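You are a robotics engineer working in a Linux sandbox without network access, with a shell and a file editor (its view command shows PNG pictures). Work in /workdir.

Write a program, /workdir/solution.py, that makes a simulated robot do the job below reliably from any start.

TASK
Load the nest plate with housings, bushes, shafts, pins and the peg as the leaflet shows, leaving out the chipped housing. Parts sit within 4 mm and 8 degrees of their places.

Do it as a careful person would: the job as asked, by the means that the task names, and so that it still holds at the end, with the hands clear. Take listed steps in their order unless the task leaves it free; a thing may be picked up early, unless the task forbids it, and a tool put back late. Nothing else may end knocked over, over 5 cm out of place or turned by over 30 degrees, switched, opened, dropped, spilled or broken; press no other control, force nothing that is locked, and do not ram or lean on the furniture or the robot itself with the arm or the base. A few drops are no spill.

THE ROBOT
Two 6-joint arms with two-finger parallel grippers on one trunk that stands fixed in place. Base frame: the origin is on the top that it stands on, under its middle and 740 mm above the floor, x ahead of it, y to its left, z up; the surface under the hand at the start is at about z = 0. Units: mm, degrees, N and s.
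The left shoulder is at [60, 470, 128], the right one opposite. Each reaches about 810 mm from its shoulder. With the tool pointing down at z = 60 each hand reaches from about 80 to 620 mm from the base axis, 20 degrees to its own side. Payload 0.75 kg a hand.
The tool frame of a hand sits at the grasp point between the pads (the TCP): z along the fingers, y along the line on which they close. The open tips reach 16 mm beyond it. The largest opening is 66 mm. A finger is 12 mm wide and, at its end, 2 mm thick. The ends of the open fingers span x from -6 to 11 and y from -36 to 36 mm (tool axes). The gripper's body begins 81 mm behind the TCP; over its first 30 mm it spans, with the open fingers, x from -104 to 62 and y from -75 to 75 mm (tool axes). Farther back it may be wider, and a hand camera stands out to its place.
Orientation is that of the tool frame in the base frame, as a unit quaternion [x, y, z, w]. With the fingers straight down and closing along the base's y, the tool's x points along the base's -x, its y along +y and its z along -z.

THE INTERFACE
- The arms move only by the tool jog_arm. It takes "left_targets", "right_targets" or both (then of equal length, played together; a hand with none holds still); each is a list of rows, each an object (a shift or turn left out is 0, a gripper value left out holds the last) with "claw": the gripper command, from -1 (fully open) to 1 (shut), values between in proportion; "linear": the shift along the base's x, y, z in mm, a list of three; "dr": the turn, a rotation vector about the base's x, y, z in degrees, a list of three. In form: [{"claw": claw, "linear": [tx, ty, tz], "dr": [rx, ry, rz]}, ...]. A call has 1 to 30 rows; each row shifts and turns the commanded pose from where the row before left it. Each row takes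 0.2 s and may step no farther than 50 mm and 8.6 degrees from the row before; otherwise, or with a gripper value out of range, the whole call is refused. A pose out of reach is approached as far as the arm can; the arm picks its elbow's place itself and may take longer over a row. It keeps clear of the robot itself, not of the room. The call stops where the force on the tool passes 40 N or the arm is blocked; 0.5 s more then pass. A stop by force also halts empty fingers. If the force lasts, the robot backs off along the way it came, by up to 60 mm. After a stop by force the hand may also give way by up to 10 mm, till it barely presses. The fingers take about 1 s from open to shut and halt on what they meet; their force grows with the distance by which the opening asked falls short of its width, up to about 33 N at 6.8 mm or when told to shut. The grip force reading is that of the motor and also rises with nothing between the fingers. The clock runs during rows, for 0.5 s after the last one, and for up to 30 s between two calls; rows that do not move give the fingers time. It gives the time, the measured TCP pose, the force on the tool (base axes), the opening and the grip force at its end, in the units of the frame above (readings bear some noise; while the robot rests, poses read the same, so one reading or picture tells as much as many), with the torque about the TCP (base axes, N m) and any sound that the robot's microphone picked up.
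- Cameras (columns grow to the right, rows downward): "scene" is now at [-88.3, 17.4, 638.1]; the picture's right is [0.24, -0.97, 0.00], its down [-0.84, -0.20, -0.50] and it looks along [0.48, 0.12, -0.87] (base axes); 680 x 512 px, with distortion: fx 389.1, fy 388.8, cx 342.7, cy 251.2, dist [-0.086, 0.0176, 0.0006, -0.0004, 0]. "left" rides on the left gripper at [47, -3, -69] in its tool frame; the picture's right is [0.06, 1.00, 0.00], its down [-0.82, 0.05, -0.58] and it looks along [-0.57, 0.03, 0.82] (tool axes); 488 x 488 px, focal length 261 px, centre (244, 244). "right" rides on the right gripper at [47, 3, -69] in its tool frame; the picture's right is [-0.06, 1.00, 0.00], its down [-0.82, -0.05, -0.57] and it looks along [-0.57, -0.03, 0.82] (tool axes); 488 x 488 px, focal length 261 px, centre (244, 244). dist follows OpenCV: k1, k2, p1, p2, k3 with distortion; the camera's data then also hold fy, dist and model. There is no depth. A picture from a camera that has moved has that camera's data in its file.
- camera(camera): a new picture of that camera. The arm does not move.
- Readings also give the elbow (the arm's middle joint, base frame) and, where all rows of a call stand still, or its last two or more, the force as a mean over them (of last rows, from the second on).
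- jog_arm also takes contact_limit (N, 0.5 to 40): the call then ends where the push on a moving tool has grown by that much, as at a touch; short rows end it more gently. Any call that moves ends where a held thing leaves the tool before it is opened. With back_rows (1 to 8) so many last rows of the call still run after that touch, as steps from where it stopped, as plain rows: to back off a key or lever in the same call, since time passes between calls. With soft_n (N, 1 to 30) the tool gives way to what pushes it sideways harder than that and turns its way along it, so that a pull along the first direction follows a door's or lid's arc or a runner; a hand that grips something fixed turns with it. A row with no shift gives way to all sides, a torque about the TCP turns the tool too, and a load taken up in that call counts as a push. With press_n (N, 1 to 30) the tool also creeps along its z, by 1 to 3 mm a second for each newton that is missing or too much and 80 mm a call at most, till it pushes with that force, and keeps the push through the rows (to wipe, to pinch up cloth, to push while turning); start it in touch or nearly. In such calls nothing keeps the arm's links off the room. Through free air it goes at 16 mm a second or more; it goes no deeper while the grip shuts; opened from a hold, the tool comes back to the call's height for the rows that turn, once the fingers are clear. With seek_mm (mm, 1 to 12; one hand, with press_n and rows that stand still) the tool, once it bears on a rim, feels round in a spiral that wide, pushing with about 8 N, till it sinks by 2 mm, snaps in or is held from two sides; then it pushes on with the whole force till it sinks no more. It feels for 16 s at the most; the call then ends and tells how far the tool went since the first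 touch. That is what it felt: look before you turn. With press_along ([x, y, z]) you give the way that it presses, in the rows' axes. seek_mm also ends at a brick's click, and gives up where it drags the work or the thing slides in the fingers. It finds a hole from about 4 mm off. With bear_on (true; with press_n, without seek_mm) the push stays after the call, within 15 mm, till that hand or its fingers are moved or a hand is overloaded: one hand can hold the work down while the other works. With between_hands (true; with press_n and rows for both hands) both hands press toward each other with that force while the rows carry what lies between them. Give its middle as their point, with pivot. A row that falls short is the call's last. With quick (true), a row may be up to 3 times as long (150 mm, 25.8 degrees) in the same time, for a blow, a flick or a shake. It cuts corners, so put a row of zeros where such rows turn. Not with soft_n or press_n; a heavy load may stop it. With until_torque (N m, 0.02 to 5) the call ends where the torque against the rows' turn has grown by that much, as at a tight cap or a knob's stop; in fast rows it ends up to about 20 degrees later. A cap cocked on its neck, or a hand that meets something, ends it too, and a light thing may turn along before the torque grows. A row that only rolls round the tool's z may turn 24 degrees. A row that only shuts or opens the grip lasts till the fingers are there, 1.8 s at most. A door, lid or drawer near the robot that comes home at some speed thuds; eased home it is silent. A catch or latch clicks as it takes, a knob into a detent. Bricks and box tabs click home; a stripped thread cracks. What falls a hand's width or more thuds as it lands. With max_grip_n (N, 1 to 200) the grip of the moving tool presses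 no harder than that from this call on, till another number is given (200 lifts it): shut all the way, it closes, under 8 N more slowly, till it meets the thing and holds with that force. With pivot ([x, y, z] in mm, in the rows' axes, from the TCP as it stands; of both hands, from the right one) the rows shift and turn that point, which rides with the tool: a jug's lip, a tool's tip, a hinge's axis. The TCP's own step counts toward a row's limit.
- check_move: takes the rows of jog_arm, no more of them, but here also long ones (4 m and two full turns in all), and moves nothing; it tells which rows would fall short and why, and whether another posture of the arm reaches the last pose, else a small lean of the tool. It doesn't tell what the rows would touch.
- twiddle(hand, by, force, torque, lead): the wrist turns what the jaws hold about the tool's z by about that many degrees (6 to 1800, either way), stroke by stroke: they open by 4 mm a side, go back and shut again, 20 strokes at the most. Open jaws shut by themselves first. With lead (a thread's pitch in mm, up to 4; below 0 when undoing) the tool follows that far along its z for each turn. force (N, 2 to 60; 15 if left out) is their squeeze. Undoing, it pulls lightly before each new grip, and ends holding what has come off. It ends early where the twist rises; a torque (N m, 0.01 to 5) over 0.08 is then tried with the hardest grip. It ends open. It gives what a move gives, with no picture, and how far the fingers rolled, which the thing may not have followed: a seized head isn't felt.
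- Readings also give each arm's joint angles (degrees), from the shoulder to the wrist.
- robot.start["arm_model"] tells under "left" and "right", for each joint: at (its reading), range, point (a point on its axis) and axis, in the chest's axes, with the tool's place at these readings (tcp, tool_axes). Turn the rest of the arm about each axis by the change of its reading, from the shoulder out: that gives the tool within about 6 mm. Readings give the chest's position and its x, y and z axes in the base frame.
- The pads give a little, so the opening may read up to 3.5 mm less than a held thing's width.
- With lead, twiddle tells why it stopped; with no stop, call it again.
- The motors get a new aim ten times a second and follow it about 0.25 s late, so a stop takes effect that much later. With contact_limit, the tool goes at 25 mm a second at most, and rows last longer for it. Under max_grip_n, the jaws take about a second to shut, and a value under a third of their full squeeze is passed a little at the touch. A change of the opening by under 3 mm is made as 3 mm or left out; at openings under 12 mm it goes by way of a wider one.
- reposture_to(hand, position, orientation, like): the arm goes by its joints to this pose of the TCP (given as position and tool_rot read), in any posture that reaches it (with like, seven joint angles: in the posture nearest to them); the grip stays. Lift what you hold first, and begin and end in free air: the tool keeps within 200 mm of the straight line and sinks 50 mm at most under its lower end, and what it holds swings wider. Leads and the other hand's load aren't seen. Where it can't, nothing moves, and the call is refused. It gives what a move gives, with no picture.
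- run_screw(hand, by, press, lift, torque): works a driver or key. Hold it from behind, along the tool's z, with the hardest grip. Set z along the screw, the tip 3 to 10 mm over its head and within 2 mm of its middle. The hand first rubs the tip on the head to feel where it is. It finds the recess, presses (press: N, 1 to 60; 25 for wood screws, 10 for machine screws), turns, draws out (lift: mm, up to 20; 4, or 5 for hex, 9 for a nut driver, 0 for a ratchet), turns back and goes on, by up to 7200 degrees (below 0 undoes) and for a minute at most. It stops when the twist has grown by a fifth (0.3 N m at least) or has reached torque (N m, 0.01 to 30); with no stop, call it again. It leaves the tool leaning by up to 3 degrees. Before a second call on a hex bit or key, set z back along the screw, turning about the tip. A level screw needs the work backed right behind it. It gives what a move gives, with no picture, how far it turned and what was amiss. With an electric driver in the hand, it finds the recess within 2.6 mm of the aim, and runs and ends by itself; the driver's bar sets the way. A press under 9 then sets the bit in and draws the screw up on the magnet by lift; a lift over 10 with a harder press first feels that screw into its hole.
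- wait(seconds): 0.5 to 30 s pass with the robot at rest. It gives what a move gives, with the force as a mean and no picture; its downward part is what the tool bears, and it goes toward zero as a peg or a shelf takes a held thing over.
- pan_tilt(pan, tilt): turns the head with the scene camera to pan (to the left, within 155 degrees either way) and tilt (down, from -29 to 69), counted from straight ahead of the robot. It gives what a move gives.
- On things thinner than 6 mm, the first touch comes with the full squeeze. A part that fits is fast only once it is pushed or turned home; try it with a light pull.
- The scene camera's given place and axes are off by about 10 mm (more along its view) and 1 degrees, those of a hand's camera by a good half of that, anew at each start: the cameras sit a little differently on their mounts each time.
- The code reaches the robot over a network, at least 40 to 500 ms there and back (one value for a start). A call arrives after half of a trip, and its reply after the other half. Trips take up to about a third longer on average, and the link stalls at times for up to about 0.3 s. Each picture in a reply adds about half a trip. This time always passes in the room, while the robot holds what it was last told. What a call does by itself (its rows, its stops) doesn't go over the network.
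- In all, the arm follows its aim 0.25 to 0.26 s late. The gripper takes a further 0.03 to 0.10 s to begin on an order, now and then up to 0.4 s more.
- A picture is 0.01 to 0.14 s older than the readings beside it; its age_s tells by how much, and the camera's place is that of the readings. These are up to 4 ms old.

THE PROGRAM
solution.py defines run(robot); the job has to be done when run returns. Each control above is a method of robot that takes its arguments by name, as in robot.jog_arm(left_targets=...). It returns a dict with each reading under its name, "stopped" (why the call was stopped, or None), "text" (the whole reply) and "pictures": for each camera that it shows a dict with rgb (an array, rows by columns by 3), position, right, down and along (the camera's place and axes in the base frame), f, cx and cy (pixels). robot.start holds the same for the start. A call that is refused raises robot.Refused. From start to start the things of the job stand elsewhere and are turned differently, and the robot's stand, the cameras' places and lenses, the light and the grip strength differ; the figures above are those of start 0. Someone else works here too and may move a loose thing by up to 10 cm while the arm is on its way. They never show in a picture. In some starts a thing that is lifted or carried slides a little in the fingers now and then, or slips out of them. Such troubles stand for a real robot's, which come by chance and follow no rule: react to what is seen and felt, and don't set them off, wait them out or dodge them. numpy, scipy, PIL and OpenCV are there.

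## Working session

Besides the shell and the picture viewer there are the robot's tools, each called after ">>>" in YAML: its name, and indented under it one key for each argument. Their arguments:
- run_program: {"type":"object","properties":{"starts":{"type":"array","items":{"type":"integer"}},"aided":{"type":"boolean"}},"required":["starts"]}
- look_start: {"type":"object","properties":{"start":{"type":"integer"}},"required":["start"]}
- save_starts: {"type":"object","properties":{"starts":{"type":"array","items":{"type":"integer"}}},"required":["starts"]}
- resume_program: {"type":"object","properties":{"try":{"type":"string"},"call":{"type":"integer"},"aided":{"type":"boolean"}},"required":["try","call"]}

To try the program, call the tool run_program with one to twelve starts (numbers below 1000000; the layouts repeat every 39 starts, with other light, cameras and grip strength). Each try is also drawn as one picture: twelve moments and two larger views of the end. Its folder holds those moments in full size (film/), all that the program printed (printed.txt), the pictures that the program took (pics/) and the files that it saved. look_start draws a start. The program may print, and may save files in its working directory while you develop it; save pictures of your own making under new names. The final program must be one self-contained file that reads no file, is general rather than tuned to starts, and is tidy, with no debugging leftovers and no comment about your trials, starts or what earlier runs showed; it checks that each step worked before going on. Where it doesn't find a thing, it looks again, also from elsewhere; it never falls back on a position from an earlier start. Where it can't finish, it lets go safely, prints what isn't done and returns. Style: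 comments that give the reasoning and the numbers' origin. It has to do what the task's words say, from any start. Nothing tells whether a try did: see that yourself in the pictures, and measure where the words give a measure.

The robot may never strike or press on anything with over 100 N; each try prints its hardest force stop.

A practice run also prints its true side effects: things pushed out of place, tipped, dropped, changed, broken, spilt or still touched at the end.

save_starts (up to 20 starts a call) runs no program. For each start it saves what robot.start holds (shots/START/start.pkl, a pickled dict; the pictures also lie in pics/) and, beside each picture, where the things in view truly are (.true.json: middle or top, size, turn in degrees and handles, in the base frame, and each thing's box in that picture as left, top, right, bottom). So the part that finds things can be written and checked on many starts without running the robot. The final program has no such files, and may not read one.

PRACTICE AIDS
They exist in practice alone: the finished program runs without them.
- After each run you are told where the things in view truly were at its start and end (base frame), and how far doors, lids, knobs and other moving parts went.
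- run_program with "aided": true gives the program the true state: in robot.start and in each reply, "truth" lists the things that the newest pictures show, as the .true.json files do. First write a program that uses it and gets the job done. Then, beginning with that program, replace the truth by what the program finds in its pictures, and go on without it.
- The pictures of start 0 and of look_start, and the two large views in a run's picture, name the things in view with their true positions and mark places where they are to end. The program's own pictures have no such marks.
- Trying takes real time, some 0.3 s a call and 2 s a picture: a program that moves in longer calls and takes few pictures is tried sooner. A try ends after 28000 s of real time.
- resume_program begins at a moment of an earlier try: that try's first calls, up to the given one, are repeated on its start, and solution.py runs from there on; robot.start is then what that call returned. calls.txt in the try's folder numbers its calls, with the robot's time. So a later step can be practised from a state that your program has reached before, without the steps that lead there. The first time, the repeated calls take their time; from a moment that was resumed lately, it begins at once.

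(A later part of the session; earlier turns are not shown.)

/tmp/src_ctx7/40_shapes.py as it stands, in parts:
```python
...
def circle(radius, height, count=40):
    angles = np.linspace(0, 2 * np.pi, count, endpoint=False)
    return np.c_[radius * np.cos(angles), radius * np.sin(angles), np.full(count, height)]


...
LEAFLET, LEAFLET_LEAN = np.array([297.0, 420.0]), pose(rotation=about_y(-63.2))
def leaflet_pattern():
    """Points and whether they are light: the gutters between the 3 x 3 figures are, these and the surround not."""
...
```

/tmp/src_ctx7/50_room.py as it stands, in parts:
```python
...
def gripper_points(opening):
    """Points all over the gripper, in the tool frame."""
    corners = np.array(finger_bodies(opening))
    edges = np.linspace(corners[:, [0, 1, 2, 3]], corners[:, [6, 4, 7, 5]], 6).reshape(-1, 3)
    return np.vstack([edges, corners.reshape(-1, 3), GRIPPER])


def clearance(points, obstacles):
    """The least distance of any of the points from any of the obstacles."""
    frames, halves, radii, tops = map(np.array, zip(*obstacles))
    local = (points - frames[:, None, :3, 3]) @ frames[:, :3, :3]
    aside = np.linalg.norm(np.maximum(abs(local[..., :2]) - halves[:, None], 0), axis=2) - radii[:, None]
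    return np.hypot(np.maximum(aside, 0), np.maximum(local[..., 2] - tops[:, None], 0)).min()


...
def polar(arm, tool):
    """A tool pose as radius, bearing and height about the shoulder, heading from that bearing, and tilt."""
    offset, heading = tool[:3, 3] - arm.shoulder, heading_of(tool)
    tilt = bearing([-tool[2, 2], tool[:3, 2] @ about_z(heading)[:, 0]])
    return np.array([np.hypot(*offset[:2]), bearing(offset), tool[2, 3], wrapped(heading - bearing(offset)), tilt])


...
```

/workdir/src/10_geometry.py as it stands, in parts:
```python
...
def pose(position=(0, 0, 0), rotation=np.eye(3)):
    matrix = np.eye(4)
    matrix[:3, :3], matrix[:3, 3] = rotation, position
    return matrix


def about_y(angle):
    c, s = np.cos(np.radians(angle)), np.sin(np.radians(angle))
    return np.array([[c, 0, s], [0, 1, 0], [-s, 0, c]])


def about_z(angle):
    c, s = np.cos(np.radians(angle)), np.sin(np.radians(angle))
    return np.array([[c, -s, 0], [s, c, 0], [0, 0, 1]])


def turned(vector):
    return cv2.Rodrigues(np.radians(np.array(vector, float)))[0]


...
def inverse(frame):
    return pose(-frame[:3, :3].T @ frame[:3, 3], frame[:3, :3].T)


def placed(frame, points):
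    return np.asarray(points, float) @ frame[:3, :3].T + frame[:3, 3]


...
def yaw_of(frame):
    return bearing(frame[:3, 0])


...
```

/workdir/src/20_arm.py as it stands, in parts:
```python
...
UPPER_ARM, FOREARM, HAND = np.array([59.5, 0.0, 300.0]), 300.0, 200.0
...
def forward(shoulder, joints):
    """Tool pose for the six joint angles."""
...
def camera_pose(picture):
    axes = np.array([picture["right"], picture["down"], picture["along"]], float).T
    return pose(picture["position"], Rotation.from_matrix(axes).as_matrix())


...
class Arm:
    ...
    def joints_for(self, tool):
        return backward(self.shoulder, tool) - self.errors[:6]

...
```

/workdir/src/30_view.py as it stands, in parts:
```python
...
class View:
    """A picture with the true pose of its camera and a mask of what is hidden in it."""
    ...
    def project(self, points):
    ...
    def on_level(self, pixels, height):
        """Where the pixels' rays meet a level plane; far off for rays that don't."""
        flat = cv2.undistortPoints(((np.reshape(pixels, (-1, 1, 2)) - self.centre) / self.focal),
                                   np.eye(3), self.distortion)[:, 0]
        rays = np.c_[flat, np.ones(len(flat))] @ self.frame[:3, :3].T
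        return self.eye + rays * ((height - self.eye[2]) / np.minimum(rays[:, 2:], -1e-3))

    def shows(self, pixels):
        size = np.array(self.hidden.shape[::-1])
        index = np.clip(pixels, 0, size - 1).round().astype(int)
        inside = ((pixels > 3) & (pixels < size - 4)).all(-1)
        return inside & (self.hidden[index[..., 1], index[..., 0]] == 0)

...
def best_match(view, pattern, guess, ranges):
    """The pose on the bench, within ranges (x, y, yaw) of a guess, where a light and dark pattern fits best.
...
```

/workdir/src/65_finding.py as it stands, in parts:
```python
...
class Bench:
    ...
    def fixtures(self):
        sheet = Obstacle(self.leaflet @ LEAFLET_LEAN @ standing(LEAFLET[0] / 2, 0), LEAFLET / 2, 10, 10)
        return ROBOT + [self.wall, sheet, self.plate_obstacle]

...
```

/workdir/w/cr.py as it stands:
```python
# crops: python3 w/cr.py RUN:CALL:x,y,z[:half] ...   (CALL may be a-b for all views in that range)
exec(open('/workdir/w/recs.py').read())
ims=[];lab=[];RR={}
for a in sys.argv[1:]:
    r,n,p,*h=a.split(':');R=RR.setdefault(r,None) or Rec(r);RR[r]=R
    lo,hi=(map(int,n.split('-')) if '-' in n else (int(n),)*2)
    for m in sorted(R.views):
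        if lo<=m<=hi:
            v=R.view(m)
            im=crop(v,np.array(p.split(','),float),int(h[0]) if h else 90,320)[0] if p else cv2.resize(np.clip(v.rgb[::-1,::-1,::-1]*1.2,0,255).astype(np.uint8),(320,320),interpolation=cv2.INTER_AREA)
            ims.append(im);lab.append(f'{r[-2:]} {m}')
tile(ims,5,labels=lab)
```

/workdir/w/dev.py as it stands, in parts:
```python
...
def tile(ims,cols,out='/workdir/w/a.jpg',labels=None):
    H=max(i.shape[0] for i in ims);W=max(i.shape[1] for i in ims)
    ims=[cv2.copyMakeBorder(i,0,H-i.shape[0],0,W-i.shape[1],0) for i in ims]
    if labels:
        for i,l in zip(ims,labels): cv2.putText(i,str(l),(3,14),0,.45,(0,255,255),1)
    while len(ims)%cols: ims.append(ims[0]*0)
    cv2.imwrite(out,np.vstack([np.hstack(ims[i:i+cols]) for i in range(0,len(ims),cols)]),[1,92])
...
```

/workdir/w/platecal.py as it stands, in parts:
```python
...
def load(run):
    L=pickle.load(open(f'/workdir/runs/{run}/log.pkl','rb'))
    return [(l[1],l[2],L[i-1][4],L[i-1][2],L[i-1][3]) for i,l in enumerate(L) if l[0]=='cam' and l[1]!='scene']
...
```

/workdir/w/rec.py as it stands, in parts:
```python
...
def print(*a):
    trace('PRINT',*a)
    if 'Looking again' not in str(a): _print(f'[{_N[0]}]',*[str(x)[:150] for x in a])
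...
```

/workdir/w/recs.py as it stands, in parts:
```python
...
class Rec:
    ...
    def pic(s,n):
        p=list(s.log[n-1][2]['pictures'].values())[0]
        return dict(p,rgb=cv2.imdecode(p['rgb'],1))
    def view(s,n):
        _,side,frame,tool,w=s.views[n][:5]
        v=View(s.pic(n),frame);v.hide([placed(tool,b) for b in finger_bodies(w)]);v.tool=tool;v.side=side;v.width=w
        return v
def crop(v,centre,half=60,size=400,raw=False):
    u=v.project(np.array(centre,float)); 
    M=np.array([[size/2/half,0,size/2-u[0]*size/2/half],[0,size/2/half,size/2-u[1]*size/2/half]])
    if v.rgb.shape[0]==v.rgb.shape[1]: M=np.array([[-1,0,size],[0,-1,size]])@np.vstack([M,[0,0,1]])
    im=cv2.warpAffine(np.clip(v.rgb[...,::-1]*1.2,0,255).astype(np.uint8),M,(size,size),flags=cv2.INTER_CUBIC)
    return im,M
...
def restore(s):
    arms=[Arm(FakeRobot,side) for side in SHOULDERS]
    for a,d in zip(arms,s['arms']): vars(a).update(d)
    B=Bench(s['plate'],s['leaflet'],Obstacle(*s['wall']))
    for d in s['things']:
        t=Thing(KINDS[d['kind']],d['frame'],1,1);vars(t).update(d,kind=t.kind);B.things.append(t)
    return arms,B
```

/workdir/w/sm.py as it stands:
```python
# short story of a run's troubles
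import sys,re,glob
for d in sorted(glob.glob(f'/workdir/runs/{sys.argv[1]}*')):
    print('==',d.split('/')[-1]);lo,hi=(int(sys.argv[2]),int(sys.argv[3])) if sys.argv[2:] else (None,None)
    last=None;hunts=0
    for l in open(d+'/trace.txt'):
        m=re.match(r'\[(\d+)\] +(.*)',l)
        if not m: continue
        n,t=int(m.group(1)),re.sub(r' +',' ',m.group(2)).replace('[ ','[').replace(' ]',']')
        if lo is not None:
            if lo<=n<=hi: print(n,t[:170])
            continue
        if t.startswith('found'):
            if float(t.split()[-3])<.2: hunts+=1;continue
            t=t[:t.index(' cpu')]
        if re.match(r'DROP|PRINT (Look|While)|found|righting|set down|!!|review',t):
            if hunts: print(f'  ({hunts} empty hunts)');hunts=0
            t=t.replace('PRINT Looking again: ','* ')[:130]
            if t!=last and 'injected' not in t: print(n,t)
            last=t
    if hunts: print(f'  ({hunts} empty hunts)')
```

```bash
cd /workdir && cp -r src /tmp/src_019 && python3 w/sm.py 019 | grep -v "chipped housing stays" | cut -c1-110
```

```text
== 019_start30
176 * a bush may be standing on its head.
182 found [114.2 -287.8 11.] lean 0.00 0.94
321 set down [0.2 0.8 0.1] 0.12 1.00
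428 * a peg may be standing on its head.
434 found [263.5 -129. 17.] lean 0.00 0.99
463 review 3
== 019_start31
423 review 3
== 019_start32
40 * a green housing has gone from under the hand.
47 found [38.6 253. 10.] lean 0.00 0.92
54 found [39.8 253. 10.] lean 0.00 0.92
54 review 0
419 set down [-0.2 -0.7 0.] 0.29 0.79
474 review 3
== 019_start35
180 * a bush may be standing on its head.
186 found [372.7 -258.5 11.] lean 0.00 0.82
188 * a bush may be standing on its head.
194 found [410.6 -97.9 11.] lean 0.00 0.89
447 review 3
== 019_start37
316 set down [-0.5 -0. 0.6] 0.23 1.00
410 set down [-0.2 0. -0.1] 0.17 0.86
471 review 3
== 019_start45
  (5 empty hunts)
249 found [55.4 -118.8 11.] lean 0.00 0.82
255 found [55.3 -120.1 11.] lean 0.00 0.92
399 set down [0.2 0.6 -0.7] 0.19 1.00
536 review 3
== 019_start66
403 * a peg may be standing on its head.
409 found [479. -197.6 16.3] lean 179.52 1.00
409 righting peg 1.23 right [498.8 32.7 20.8 72.4 49.7] [478.9 24.9 14.3 80.1 -40.]
426 set down [-1. -5. -12.4] 91.57 0.06
432 found [496.4 -269.5 9.3] lean 91.28 0.98
432 righting peg 2.68 right [478. 22.7 14.3 -97. -41.3] [446.6 24.2 33.4 110.8 50.]
452 set down [-1.3 0. -0.5] 0.22 0.00
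459 found [464.3 -284.8 17.] lean 0.00 1.00
490 review 3
== 019_start68
155 * a blue housing does not seem to sit in A2.
162 found [373.9 66.2 27.3] lean 4.37 0.94
168 review 3
344 !! jog_arm stopped in row 5 (right hand): the held thing left the tool; the commanded pose is now the meas
344 * stopped in row 5 (right hand): the held thing left the tool.
352 found [310.1 -234.9 38.2] lean 0.63 0.74
358 review 3
376 set down [-0.8 -0.2 1.8] 0.13 1.00
478 set down [-0.6 -0.3 1.] 0.32 0.83
535 review 3
== 019_start75
69 !! jog_arm stopped in row 6 (left hand): the held thing left the tool; the commanded pose is now the measur
69 * stopped in row 6 (left hand): the held thing left the tool.
77 found [286.8 128.4 25.] lean 4.48 0.83
83 review 3
340 set down [0.1 -0.2 -0.8] 0.25 1.00
432 set down [0.7 0.3 -1.6] 0.35 0.77
489 review 3
== 019_start79
396 !! jog_arm stopped in row 8 (right hand): the force on the tool passed its limit at 47 N (the readings are
396 * stopped in row 8 (right hand): the force on the tool passed its limit at 47 N (the readings are from aft
  (1 empty hunts)
410 review 3
423 !! jog_arm stopped in row 7 (right hand): the force on the tool passed its limit at 45 N (the readings are
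423 * stopped in row 7 (right hand): the force on the tool passed its limit at 45 N (the readings are from aft
431 found [760.6 -189.2 12.7] lean 80.34 0.39
437 found [664.9 -188. 28.5] lean 0.00 0.73
443 review 3
459 !! jog_arm stopped in row 6 (right hand): the force on the tool passed its limit at 45 N (the readings are
459 * stopped in row 6 (right hand): the force on the tool passed its limit at 45 N (the readings are from aft
467 found [769. -125. 20.] lean 58.94 0.35
473 found [664.6 -188. 28.5] lean 0.00 0.79
479 review 3
508 set down [1.2 -0.2 -0.] 0.69 0.89
539 * a peg may be standing on its head.
545 found [457.4 -266.4 15.2] lean 179.80 1.00
545 righting peg 2.82 right [451.6 26.3 14.6 -52.6 -39.8] [462.3 25.7 19.3 -100.7 50.]
562 set down [0. 0. -10.1] 91.05 0.00
568 found [477.2 -265.2 8.3] lean 92.49 0.99
568 righting peg 2.63 right [461.8 24.1 15. -99.2 -42.5] [430.9 26.6 33.3 123.4 50.]
587 set down [1.7 -1. 1.2] 0.21 0.00
594 found [439.9 -275. 17.] lean 0.00 1.00
622 review 3
== 019_start85
185 * a bush may be standing on its head.
191 found [363.5 -346.5 11.] lean 0.00 0.85
448 review 3
== 019_start90
129 * a blue housing has gone from under the hand.
136 found [468.9 429.8 11.5] lean 0.00 0.96
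142 found [468.9 429.6 11.5] lean 0.00 0.95
149 review 3
339 set down [-0.6 -0.1 0.9] 0.16 1.00
436 * a pin does not seem to sit in A2.
444 found [368.3 74.1 57.3] lean 14.67 0.74
450 review 3
456 righting pin 0.00 left [505.8 -52.3 71.1 -16.4 7.2] [353.1 -72.6 44.2 -2.4 20.]
473 set down [0.1 0.1 -0.2] 0.10 0.81
558 review 3
```

```bash
cd /workdir && python3 w/sm.py 019_start79 388 398; python3 w/sm.py 019_start79 410 424 | grep -v seen;  python3 w/sm.py 019_start79 443 460 | grep -v seen; python3 w/sm.py 019_start79 479 508 | grep -v seen; head -4 runs/019_start79/trace.txt; python3 - <<'E'
exec(open('/workdir/w/recs.py').read())
R=Rec('019_start79')
for n in (395,396,422,423,458,459):
    d=R.log[n-1][2];print(n,R.log[n-1][0],d.get('right_position'),d.get('right_wrist_force'),d.get('right_moment'))
S=pickle.load(open(R.dir+'/states.pkl','rb'));s=S[max(k for k in S if k<396)]
print(s['leaflet'][:2,3],yaw_of(s['leaflet']),s['wall'][0][:2,3],yaw_of(s['wall'][0]))
print({t['name']:t for t in R.start['truth']}.keys())
E
python3 w/cr.py 019_start79:388-402: 
```

```text
== 019_start79
391 host [-0.5 -0.1 0.] 0.94 83
391 seen pin A2 [0.4 -0.5 0.2 0.1 0.2 -0.] 0.85 [1.]
391 pin right [663.4 -188.6] -> [150. 40.]
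393 plan 17.44 [662.5 24.9 44.9 20.1 45.] [517.7 79.7 44.9 85.3 45.]
395 close look [-0.5 -0.3 -0.1] 0.91
396 !! jog_arm stopped in row 8 (right hand): the force on the tool passed its limit at 47 N (the readings are from after the stop); the commanded pose is now the measured on
396 PRINT Looking again: stopped in row 8 (right hand): the force on the tool passed its limit at 47 N (the readings are from after the stop).
== 019_start79
410 review 3
417 pin right [664.7 -189.1] -> [150. 40.]
420 plan 19.53 [662.5 24.9 44.9 20.1 45.] [517.7 79.7 44.9 85.3 45.]
422 close look [1. 0.9 -0.9] 0.90
423 !! jog_arm stopped in row 7 (right hand): the force on the tool passed its limit at 45 N (the readings are from after the stop); the commanded pose is now the measured on
423 PRINT Looking again: stopped in row 7 (right hand): the force on the tool passed its limit at 45 N (the readings are from after the stop).
== 019_start79
443 review 3
450 pin right [664.4 -188.8] -> [150. 40.]
453 plan 21.54 [663. 24.9 44.9 20.2 45.] [517.7 79.7 44.9 85.3 45.]
455 close look [-0.2 0.2 -0.7] 0.90
459 !! jog_arm stopped in row 6 (right hand): the force on the tool passed its limit at 45 N (the readings are from after the stop); the commanded pose is now the measured on
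459 PRINT Looking again: stopped in row 6 (right hand): the force on the tool passed its limit at 45 N (the readings are from after the stop).
== 019_start79
479 review 3
486 pin right [664.2 -188.6] -> [150. 40.]
489 plan 23.52 [663. 24.9 44.9 20.1 45.] [517.7 79.7 44.9 85.3 45.]
491 close look [-1. -0.7 -0.1] 0.85
494 descend 3 [-0. 0.6 3.6]
495 grasp miss [1.3 0.3 1.6]
496 width 23.70
502 held [1.6 -0.1 -3.1 -0.4 -2.1 -0.2] 1.00 76
508 set down [1.2 -0.2 -0.] 0.69 0.89
508 pin left [150.5 41.8] -> B1
[4] leaflet [580.  44.] 0.00 0.77
[28] calibrated [327.6 -19.6] 0.75 [('l', 1), ('l', 1), ('l', 1), ('l', 1), ('l', 1), ('l', 0), ('r', 1), ('r', 1), ('r', 1), ('r', 1), ('r', 1), ('r', 0)]
[28] leaflet [563.6  63.3] 0.75 0.77
[34] green housing left [296.4 208.4] -> A1
395 camera None None None
396 jog_arm [661.2, -198.1, 87.3] [-4.3, -1.7, 3.5] [0.15, -0.04, 0.07]
422 camera None None None
423 jog_arm [658.5, -197.4, 81.4] [-5.0, -1.9, 2.9] [0.11, -0.03, 0.08]
458 jog_arm [662.3, -193.5, 71.3] [-14.1, -7.8, 30.6] [0.53, 0.27, 0.45]
459 jog_arm [662.1, -193.2, 71.0] [-2.9, -1.1, 3.0] [0.09, 0.0, 0.03]
[563.61  63.26] 0.7477136736017108 [1266.55   72.44] 0.7477136736017108
dict_keys(['printed housing', 'flanged bush', 'steel shaft', 'thick pin', 'ready peg'])
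```

View /workdir/w/a.jpg

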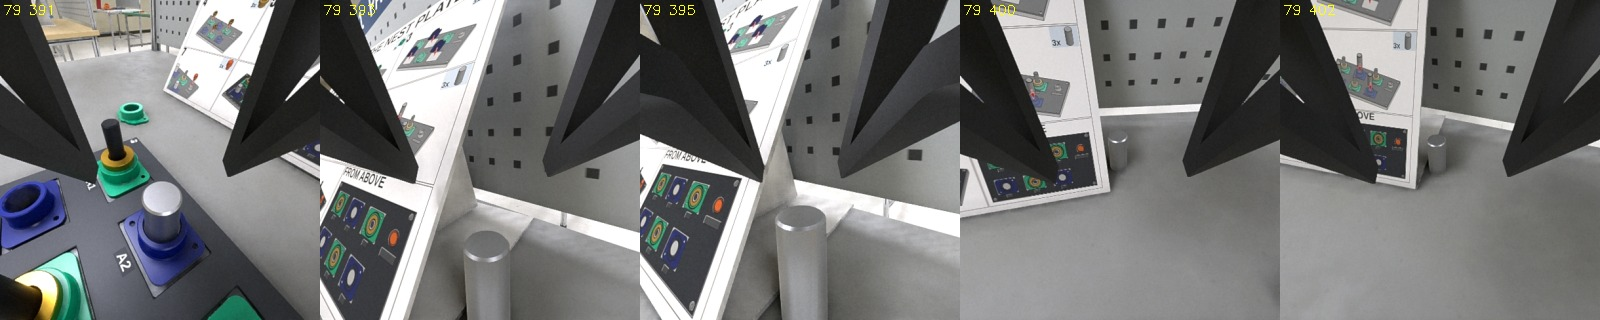

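```bash
cd /workdir && grep -E "leaflet|calibr" runs/018_start40/trace.txt; grep -A1 -E "pin right \[6" runs/018_start40/trace.txt; cat > w/lf.py <<'E'
exec(open('/workdir/w/recs.py').read())
ims=[];lab=[]
for a in sys.argv[1:]:
    r,*ns=a.split(':');R=Rec(r);S=pickle.load(open(R.dir+'/states.pkl','rb'));s=S[min(S)]
    for n in map(int,ns):
        v=R.view(n);im=np.clip(v.rgb[...,::-1]*.9,0,255).astype(np.uint8).copy()
        F=s['leaflet']@LEAFLET_LEAN;c=np.array([[0,-210,0],[297,-210,0],[297,210,0],[0,210,0],[0,-210,0.]])
        P=placed(F,np.vstack([np.linspace(a,b,60) for a,b in zip(c,c[1:])]))
        P=P[(P-v.eye)@v.frame[:3,2]>20]
        for u in v.project(P): cv2.circle(im,tuple(u.round().astype(int).tolist()),1,(0,0,255),-1)
        ims.append(im[::-1,::-1].copy());lab.append(f'{r[-2:]} {n}')
tile(ims,3,labels=lab)
E
python3 w/lf.py 019_start79:393:400:402:404:6:8
```

```text
[4] leaflet [556.  64.] 0.00 0.78
[28] calibrated [326.7 -19.6] 0.89 [('l', 1), ('l', 1), ('l', 1), ('l', 1), ('l', 1), ('l', 0), ('r', 1), ('r', 1), ('r', 1), ('r', 1), ('r', 1), ('r', 0)]
[28] leaflet [562.7  63.8] 0.89 0.78
```

View /workdir/w/a.jpg

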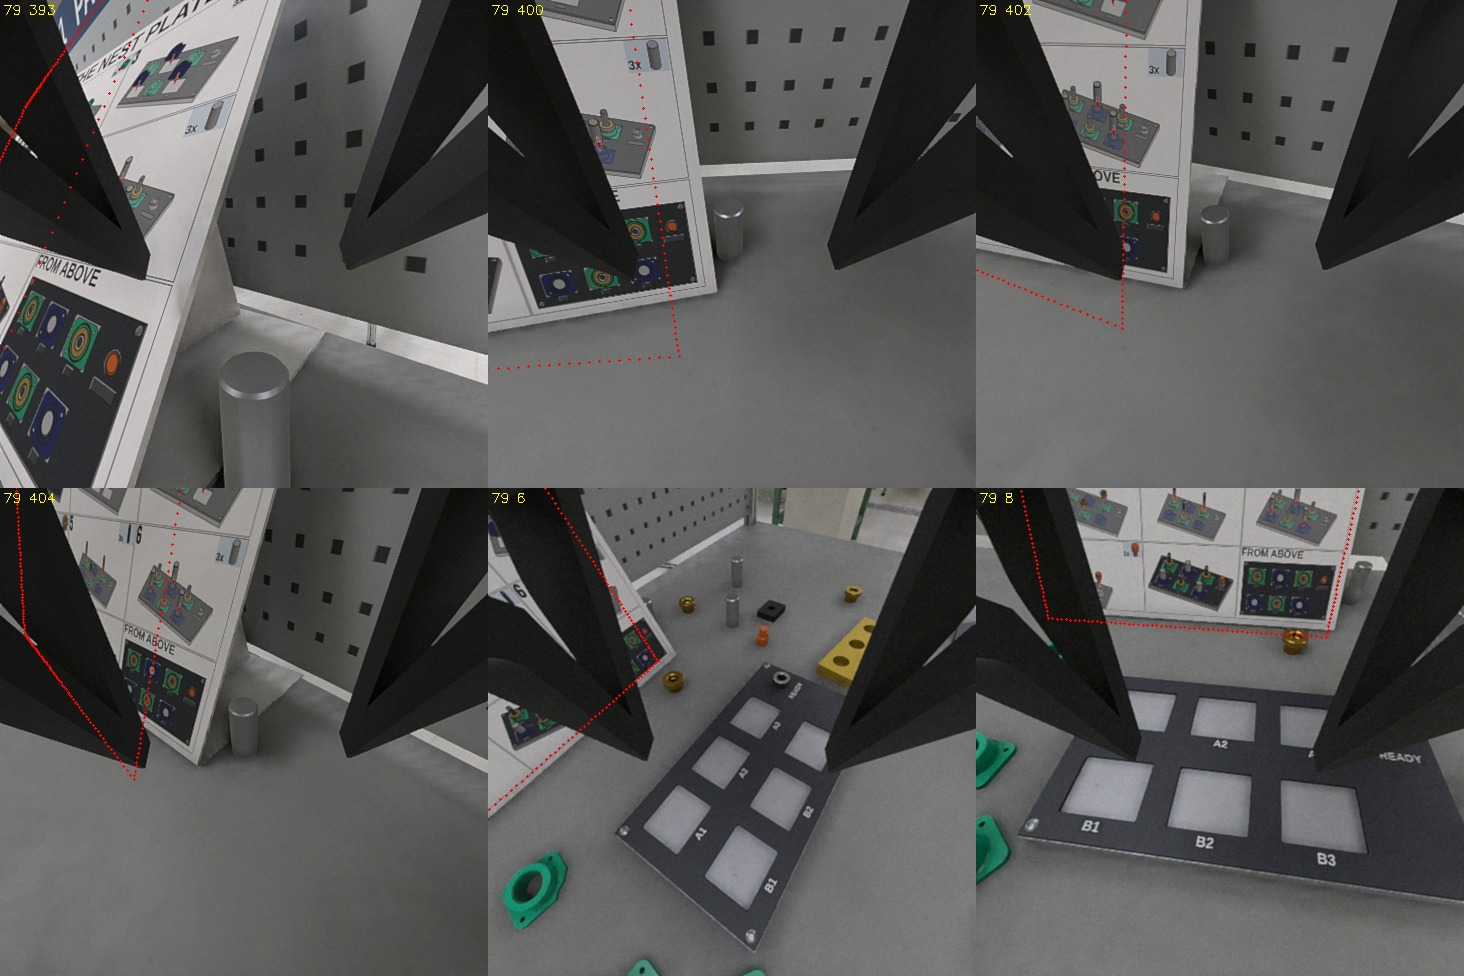

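```bash
cd /workdir && cat > w/lf2.py <<'E'
exec(open('/workdir/w/recs.py').read())
R=Rec('019_start79')
for n,u in ((400,(229,291)),(402,(207,288)),(404,(200,277))):
    v=R.view(n);print(v.on_level(np.array([487-u[0],487-u[1]],float),0))
ims=[];lab=[]
for r in sys.argv[1:]:
    R=Rec(r);S=pickle.load(open(R.dir+'/states.pkl','rb'));s=S[min(S)]
    n=[i+1 for i,e in enumerate(R.log) if e[0]=='camera' and e[1]['camera']=='scene'][0]
    p=R.pic(n);v=View(p,camera_pose(p)@s['head_error'])
    F=s['leaflet']@LEAFLET_LEAN;c=np.array([[0,-210,0],[297,-210,0],[297,210,0],[0,210,0],[0,-210,0.]])
    im,M=crop(v,placed(F,[148,0,0]),150,400)
    for u in v.project(placed(F,np.vstack([np.linspace(a,b,30) for a,b in zip(c,c[1:])])))@M[:,:2].T+M[:,2]: cv2.circle(im,tuple(u.round().astype(int).tolist()),1,(0,0,255),-1)
    ims.append(im);lab.append(r[-2:])
tile(ims,4,labels=lab)
E
python3 w/lf2.py 019_start79 019_start66 019_start90 019_start68 019_start85 019_start30 019_start31 019_start32 019_start35 019_start37 019_start75 019_start45
```

```text
[[ 619.77 -175.02    0.  ]]
[[ 618.42 -175.24    0.  ]]
[[ 620.47 -175.14    0.  ]]
```

View /workdir/w/a.jpg

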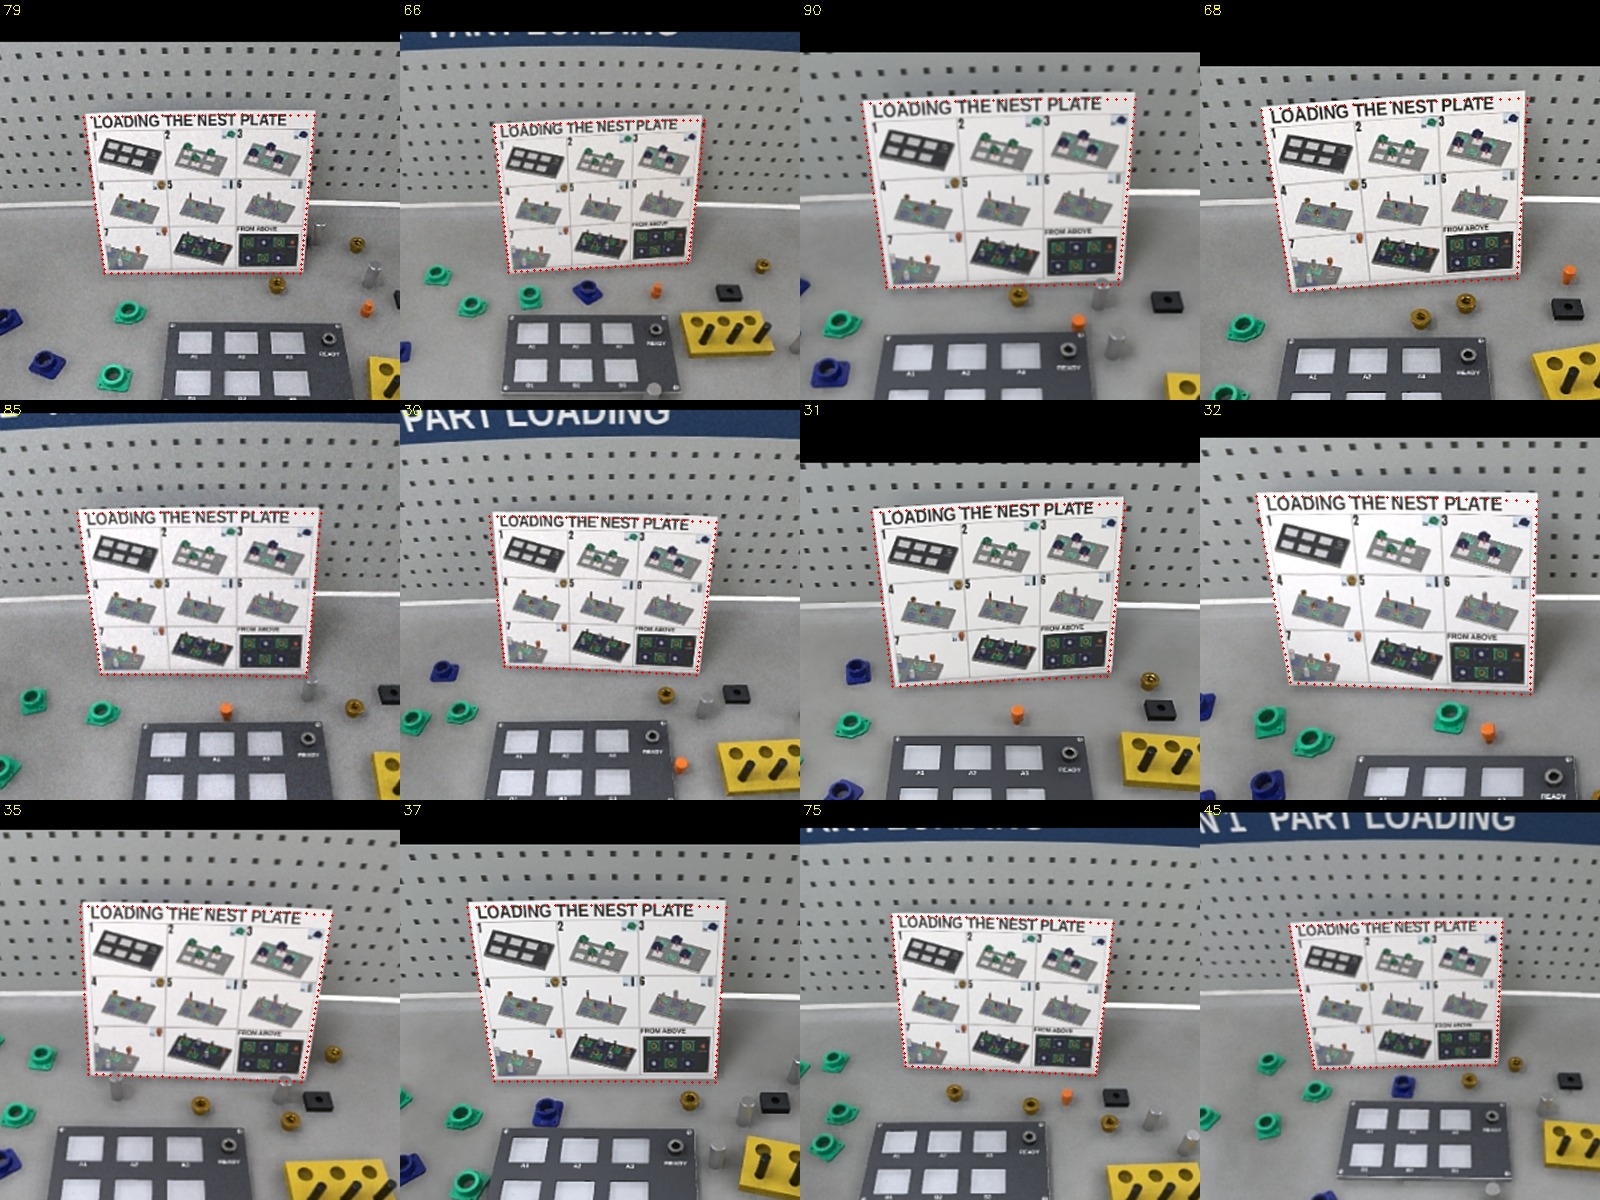

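```bash
cd /workdir && cat > w/lf3.py <<'E'
exec(open('/workdir/w/recs.py').read())
# views that show the leaflet's lower right/left corner, with the model outline
r=sys.argv[1];R=Rec(r);S=pickle.load(open(R.dir+'/states.pkl','rb'));s=S[min(S)]
F=s['leaflet']@LEAFLET_LEAN;c=np.array([[0,-210,0],[297,-210,0],[297,210,0],[0,210,0],[0,-210,0.]]);corner=placed(F,c[0])
ns=[n for n in sorted(R.views) if int(sys.argv[2])<=n<=int(sys.argv[3])];ims=[];lab=[];last=-99
for n in ns:
    v=R.view(n)
    if n-last<int(sys.argv[4]) or not v.shows(v.project(corner)) or (corner-v.eye)@v.frame[:3,2]<50: continue
    last=n;im,M=crop(v,corner,70,250)
    P=placed(F,np.vstack([np.linspace(a,b,90) for a,b in zip(c,c[1:])]));P=P[(P-v.eye)@v.frame[:3,2]>20]
    for u in v.project(P)@M[:,:2].T+M[:,2]: cv2.circle(im,tuple(u.round().astype(int).tolist()),1,(0,0,255),-1)
    ims.append(im);lab.append(f'{n}')
tile(ims[:18],6,labels=lab)
E
python3 w/lf3.py 019_start79 29 400 12; grep -E "^\[[0-9]+\] (bush|pin|shaft|green h|blue h)" runs/019_start79/trace.txt | cut -c1-70 | head -16; grep -E "pin right" runs/018_start40/trace.txt
```

```text
[34] green housing left [296.4 208.4] -> A1
[57] green housing left [232.4 470.8] -> B2
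[78] green housing right [215.6 157.9] -> A3
[105] blue housing left [325.4 340.2] -> B1
[127] blue housing left [112.5 282.2] -> A2
[151] blue housing left [425.1 450.3] -> B3
[175] bush right [ 373.  -499.3] -> A3
[198] bush right [517.  -91.8] -> B2
[219] bush right [ 643.9 -276.6] -> A1
[241] shaft right [ 249.5 -381.9] -> A3
[268] shaft right [ 264.3 -271.5] -> B2
[292] shaft right [ 258.2 -326.7] -> A1
[316] pin right [ 538.4 -287.5] -> B3
[342] pin right [ 615.6 -418.3] -> A2
[391] pin right [ 663.4 -188.6] -> [150.  40.]
[417] pin right [ 664.7 -189.1] -> [150.  40.]
[421] pin right [ 523.7 -266.9] -> B3
[429] pin right [ 536.6 -285.7] -> B3
[455] pin right [ 614.7 -415. ] -> A2
[479] pin right [ 663.  -188.7] -> [150.  40.]
```

View /workdir/w/a.jpg

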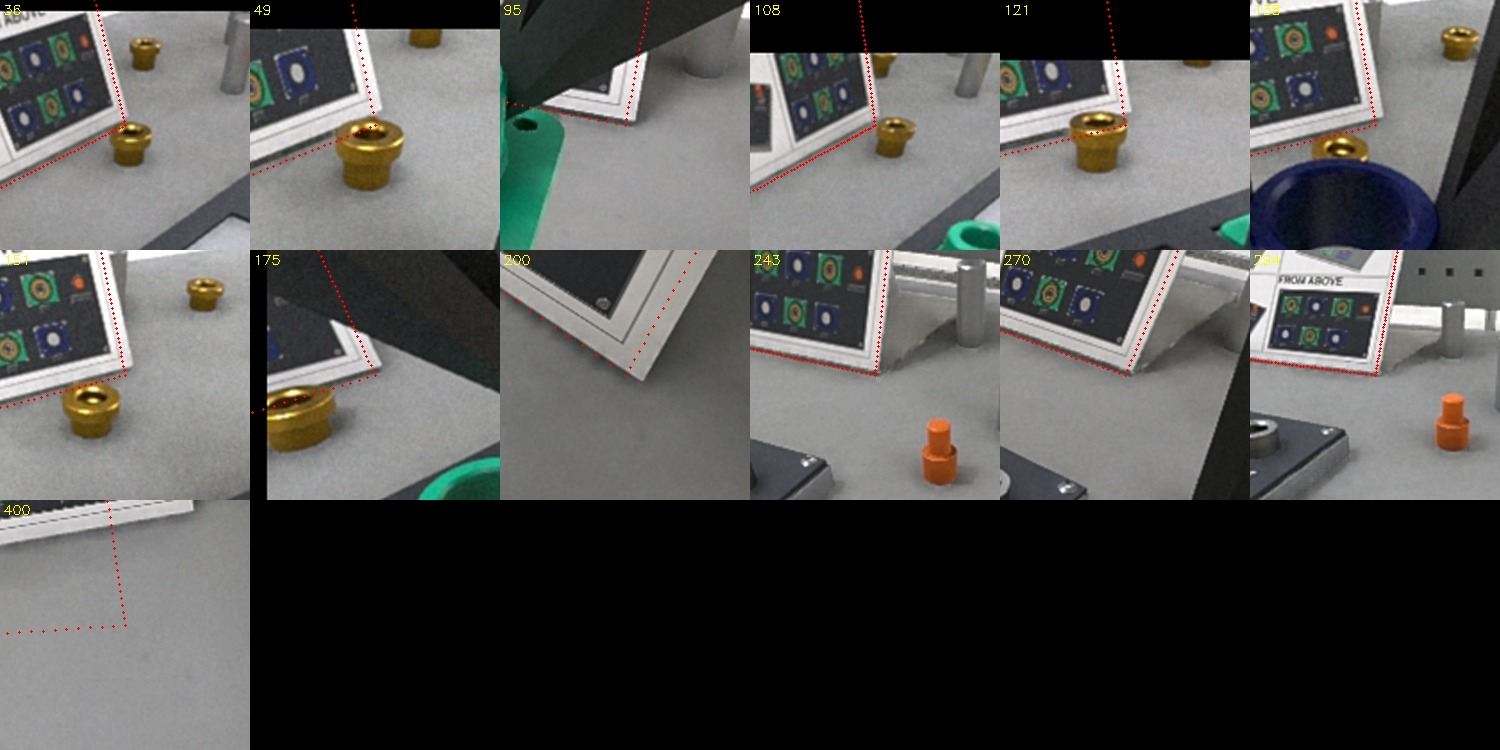

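```bash
cd /workdir && python3 - <<'E'
exec(open('/workdir/w/recs.py').read())
R=Rec('019_start79');S=pickle.load(open(R.dir+'/states.pkl','rb'));s=S[min(S)]
F=s['leaflet']@LEAFLET_LEAN;c=np.array([[0,-210,0],[297,-210,0],[297,210,0],[0,210,0],[0,-210,0.]])
ims=[];lab=[]
for n in sorted(R.views):
    if not 300<n<=393: continue
    v=R.view(n);P=placed(F,np.vstack([np.linspace(a,b,60) for a,b in zip(c,c[1:])]));P=P[(P-v.eye)@v.frame[:3,2]>20]
    if v.shows(v.project(P)).sum()<15: continue
    im=np.clip(v.rgb[...,::-1]*.9,0,255).astype(np.uint8).copy()
    for u in v.project(P): cv2.circle(im,tuple(u.round().astype(int).tolist()),2,(0,0,255),-1)
    ims.append(cv2.resize(im[::-1,::-1][:300],(300,185),interpolation=cv2.INTER_AREA));lab.append(str(n))
tile(ims,5,labels=lab)
for n in range(338,394):
    name,k,d=R.log[n-1]
    if name=='jog_arm': print(n,d['right_position'],np.round(d['right_wrist_force']).tolist(),end=' | ') if n in (342,343,344,345,346,347,348,349,350,351,352,388,389,390,392) else None
E
python3 w/sm.py 019_start79 342 390 | cut -c1-80 | grep -vE "held|host"
```

```text
343 [608.9, -427.8, 110.9] [-7.0, -1.0, -0.0] | 345 [610.1, -425.5, 80.3] [1.0, 1.0, 2.0] | 347 [608.5, -426.2, 48.3] [1.0, 0.0, 2.0] | 348 [608.2, -425.4, 43.3] [1.0, -1.0, 2.0] | 349 [607.8, -425.7, 42.5] [-0.0, 1.0, 5.0] | 350 [607.1, -426.0, 64.8] [-0.0, 1.0, -3.0] | 351 [606.3, -425.3, 136.1] [-0.0, -0.0, -4.0] | 352 [371.0, -30.3, 134.7] [4.0, 6.0, -1.0] | 388 [372.0, -30.5, 58.2] [-1.0, -1.0, -0.0] | 389 [371.4, -30.3, 84.8] [-0.0, 0.0, -3.0] | 390 [372.4, -29.8, 109.9] [-1.0, -0.0, -3.0] | 392 [656.6, -200.2, 106.2] [-8.0, -2.0, 0.0] | == 019_start79
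342 seen pin B3 [-1.4 0.1 0.1 0.4 1.2 0.] 0.88 [1.]
342 pin right [615.6 -418.3] -> A2
344 plan 1.44 [559.3 5.5 43.6 -5.5 15.] [548.8 55.4 58.2 5.3 15.]
346 close look [-0.2 0. -0.1] 0.89
347 descend 1 [0.2 0.2 0.7]
348 grasp miss [-0.5 -0.6 0.5]
349 width 23.80
361 descend 3 [-0.3 -1. 4.5]
362 plunge [2. 3.6 7.]
363 wiggled [0.6 1. 6.2]
372 descend 3 [-2. -0.4 3.7]
373 plunge [1.8 2.6 7.]
374 wiggled [-0.9 -0.9 6.]
383 descend 3 [0.3 -0.2 4.]
384 plunge [1.7 2.4 6.5]
385 wiggled [-4.3 -5.2 -4.4]
386 plunge [-1.1 -1.5 1.1]
387 plunge [-0.3 -0.5 1.7]
```

View /workdir/w/a.jpg

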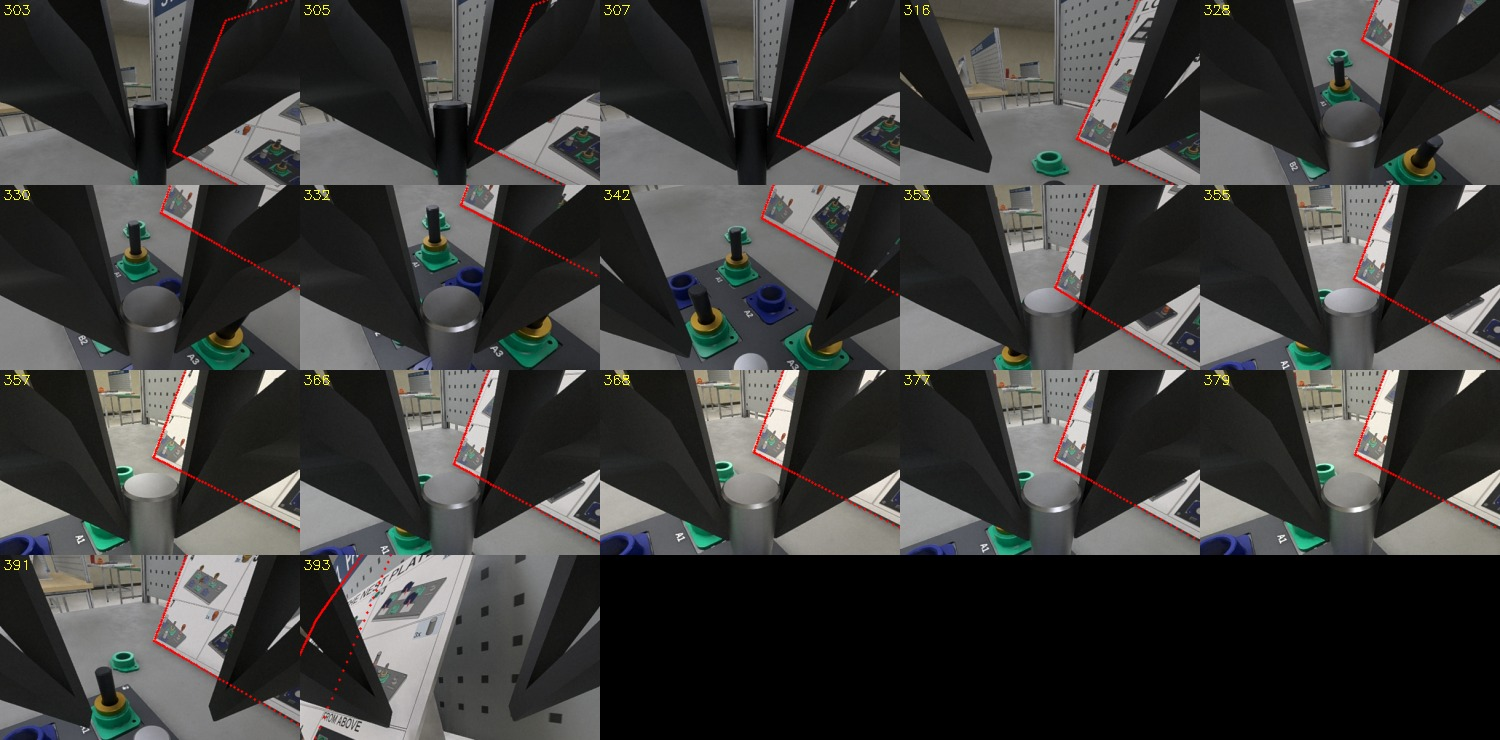

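```bash
cd /workdir && python3 - <<'E'
exec(open('/workdir/w/recs.py').read())
R=Rec('019_start79');S=pickle.load(open(R.dir+'/states.pkl','rb'));s=S[391];arms,B=restore(s);arm=arms[1]
name,k,d=R.log[391];print(name,len(k['right_targets']),d['text'][:300])
T=forward(arm.shoulder,arm.command);off=inverse(T)@arm.tool
sheet=B.fixtures[-2];pts=gripper_points(66)
for r in k['right_targets']:
    T=pose(T[:3,3]+r.get('linear',[0,0,0]),turned(r.get('dr',[0,0,0]))@T[:3,:3])
    t=T@off;c=[clearance(p[None],[sheet]) for p in placed(t,pts)]
    j=arm.joints_for(t);el=arm.shoulder+about_z(j[0])@about_y(j[1])@UPPER_ARM;wr=placed(t,[0,0,-200])
    print(np.round(polar(arm,t)),round(min(c),1),pts[np.argmin(c)].round(),'forearm',round(clearance(np.linspace(el,wr,12),[sheet])))
# leaflet now
for n in (400,402,404):
    v=R.view(n);f,sc=best_match(v,leaflet_pattern(),B.leaflet,(96,96,24));print(n,f[:2,3],yaw_of(f),sc)
for n in (406,408,410,439,441,443,618,620,622):
    if n in R.views:
        v=R.view(n);f,sc=best_match(v,leaflet_pattern(),B.leaflet,(96,96,24));print(n,f[:2,3],yaw_of(f),sc)
E
```

```text
jog_arm 13 t: 602.8
left_position: [273.8, 517.1, 325.4]
left_tool_rot: [-0.111, 0.994, -0.011, 0.015]
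left_wrist_force: [-0.6, -0.4, 0.2]
left_moment: [0.0, 0.01, 0.01]
left_width: 65.9
left_finger_force: 0.1
left_joint angles: [-13.7, -24.4, 0.0, 95.1, 1.4, 107.7, -0.5]
left_elbow: [-8.0, 452.9, 426.0]
right
[550.  54.  91.   6.  11.] 160.1 [ -1. -35.  16.] forearm 300
[561.  52.  91.   7.  13.] 137.7 [ -1. -35.  16.] forearm 282
[574.  49.  91.   9.  17.] 108.3 [ -1. -35.  16.] forearm 258
[588.  46.  92.  10.  20.] 79.7 [ -1. -35.  16.] forearm 235
[601.  42.  92.  12.  24.] 52.0 [ -1. -35.  16.] forearm 212
[615.  39.  95.  13.  28.] 25.2 [ -1. -35.  16.] forearm 191
[628.  36.  96.  14.  31.] 0.0 [ -1. -35.  16.] forearm 171
[640.  34.  98.  16.  34.] 0.0 [ -1. -33.  16.] forearm 157
[653.  31.  99.  17.  38.] 0.0 [-1. 33. 16.] forearm 149
[664.  28. 101.  19.  41.] 0.0 [-1. 33. 16.] forearm 149
[673.  26. 102.  20.  43.] 0.0 [-1. 33. 16.] forearm 155
[676.  25. 102.  20.  44.] 0.0 [-1. 33. 16.] forearm 157
[676.  25. 102.  20.  44.] 0.0 [-1. 33. 16.] forearm 157
400 [663.61 -48.74] -5.2522863263982895 0.09597820652838569
402 [675.61 -44.74] -15.252286326398291 0.12735505943358502
404 [651.61  35.26] -11.25228632639829 0.40961756786175574
406 [611.61  47.26] -15.252286326398291 0.08914149669282946
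408 [527.61 175.26] -23.25228632639829 0.2887357414992079
410 [467.61 -32.74] -23.25228632639829 0.0
439 [595.61  43.26] 0.7477136736017105 0.10756336343312824
441 [527.61 175.26] -23.25228632639829 0.29064483772715777
443 [467.61 -32.74] -23.25228632639829 0.0
618 [595.61  47.26] 0.7477136736017108 0.08881666581329122
620 [483.61 123.26] -27.25228632639829 0.28537065690465235
622 [467.61 -32.74] -23.25228632639829 0.0
```

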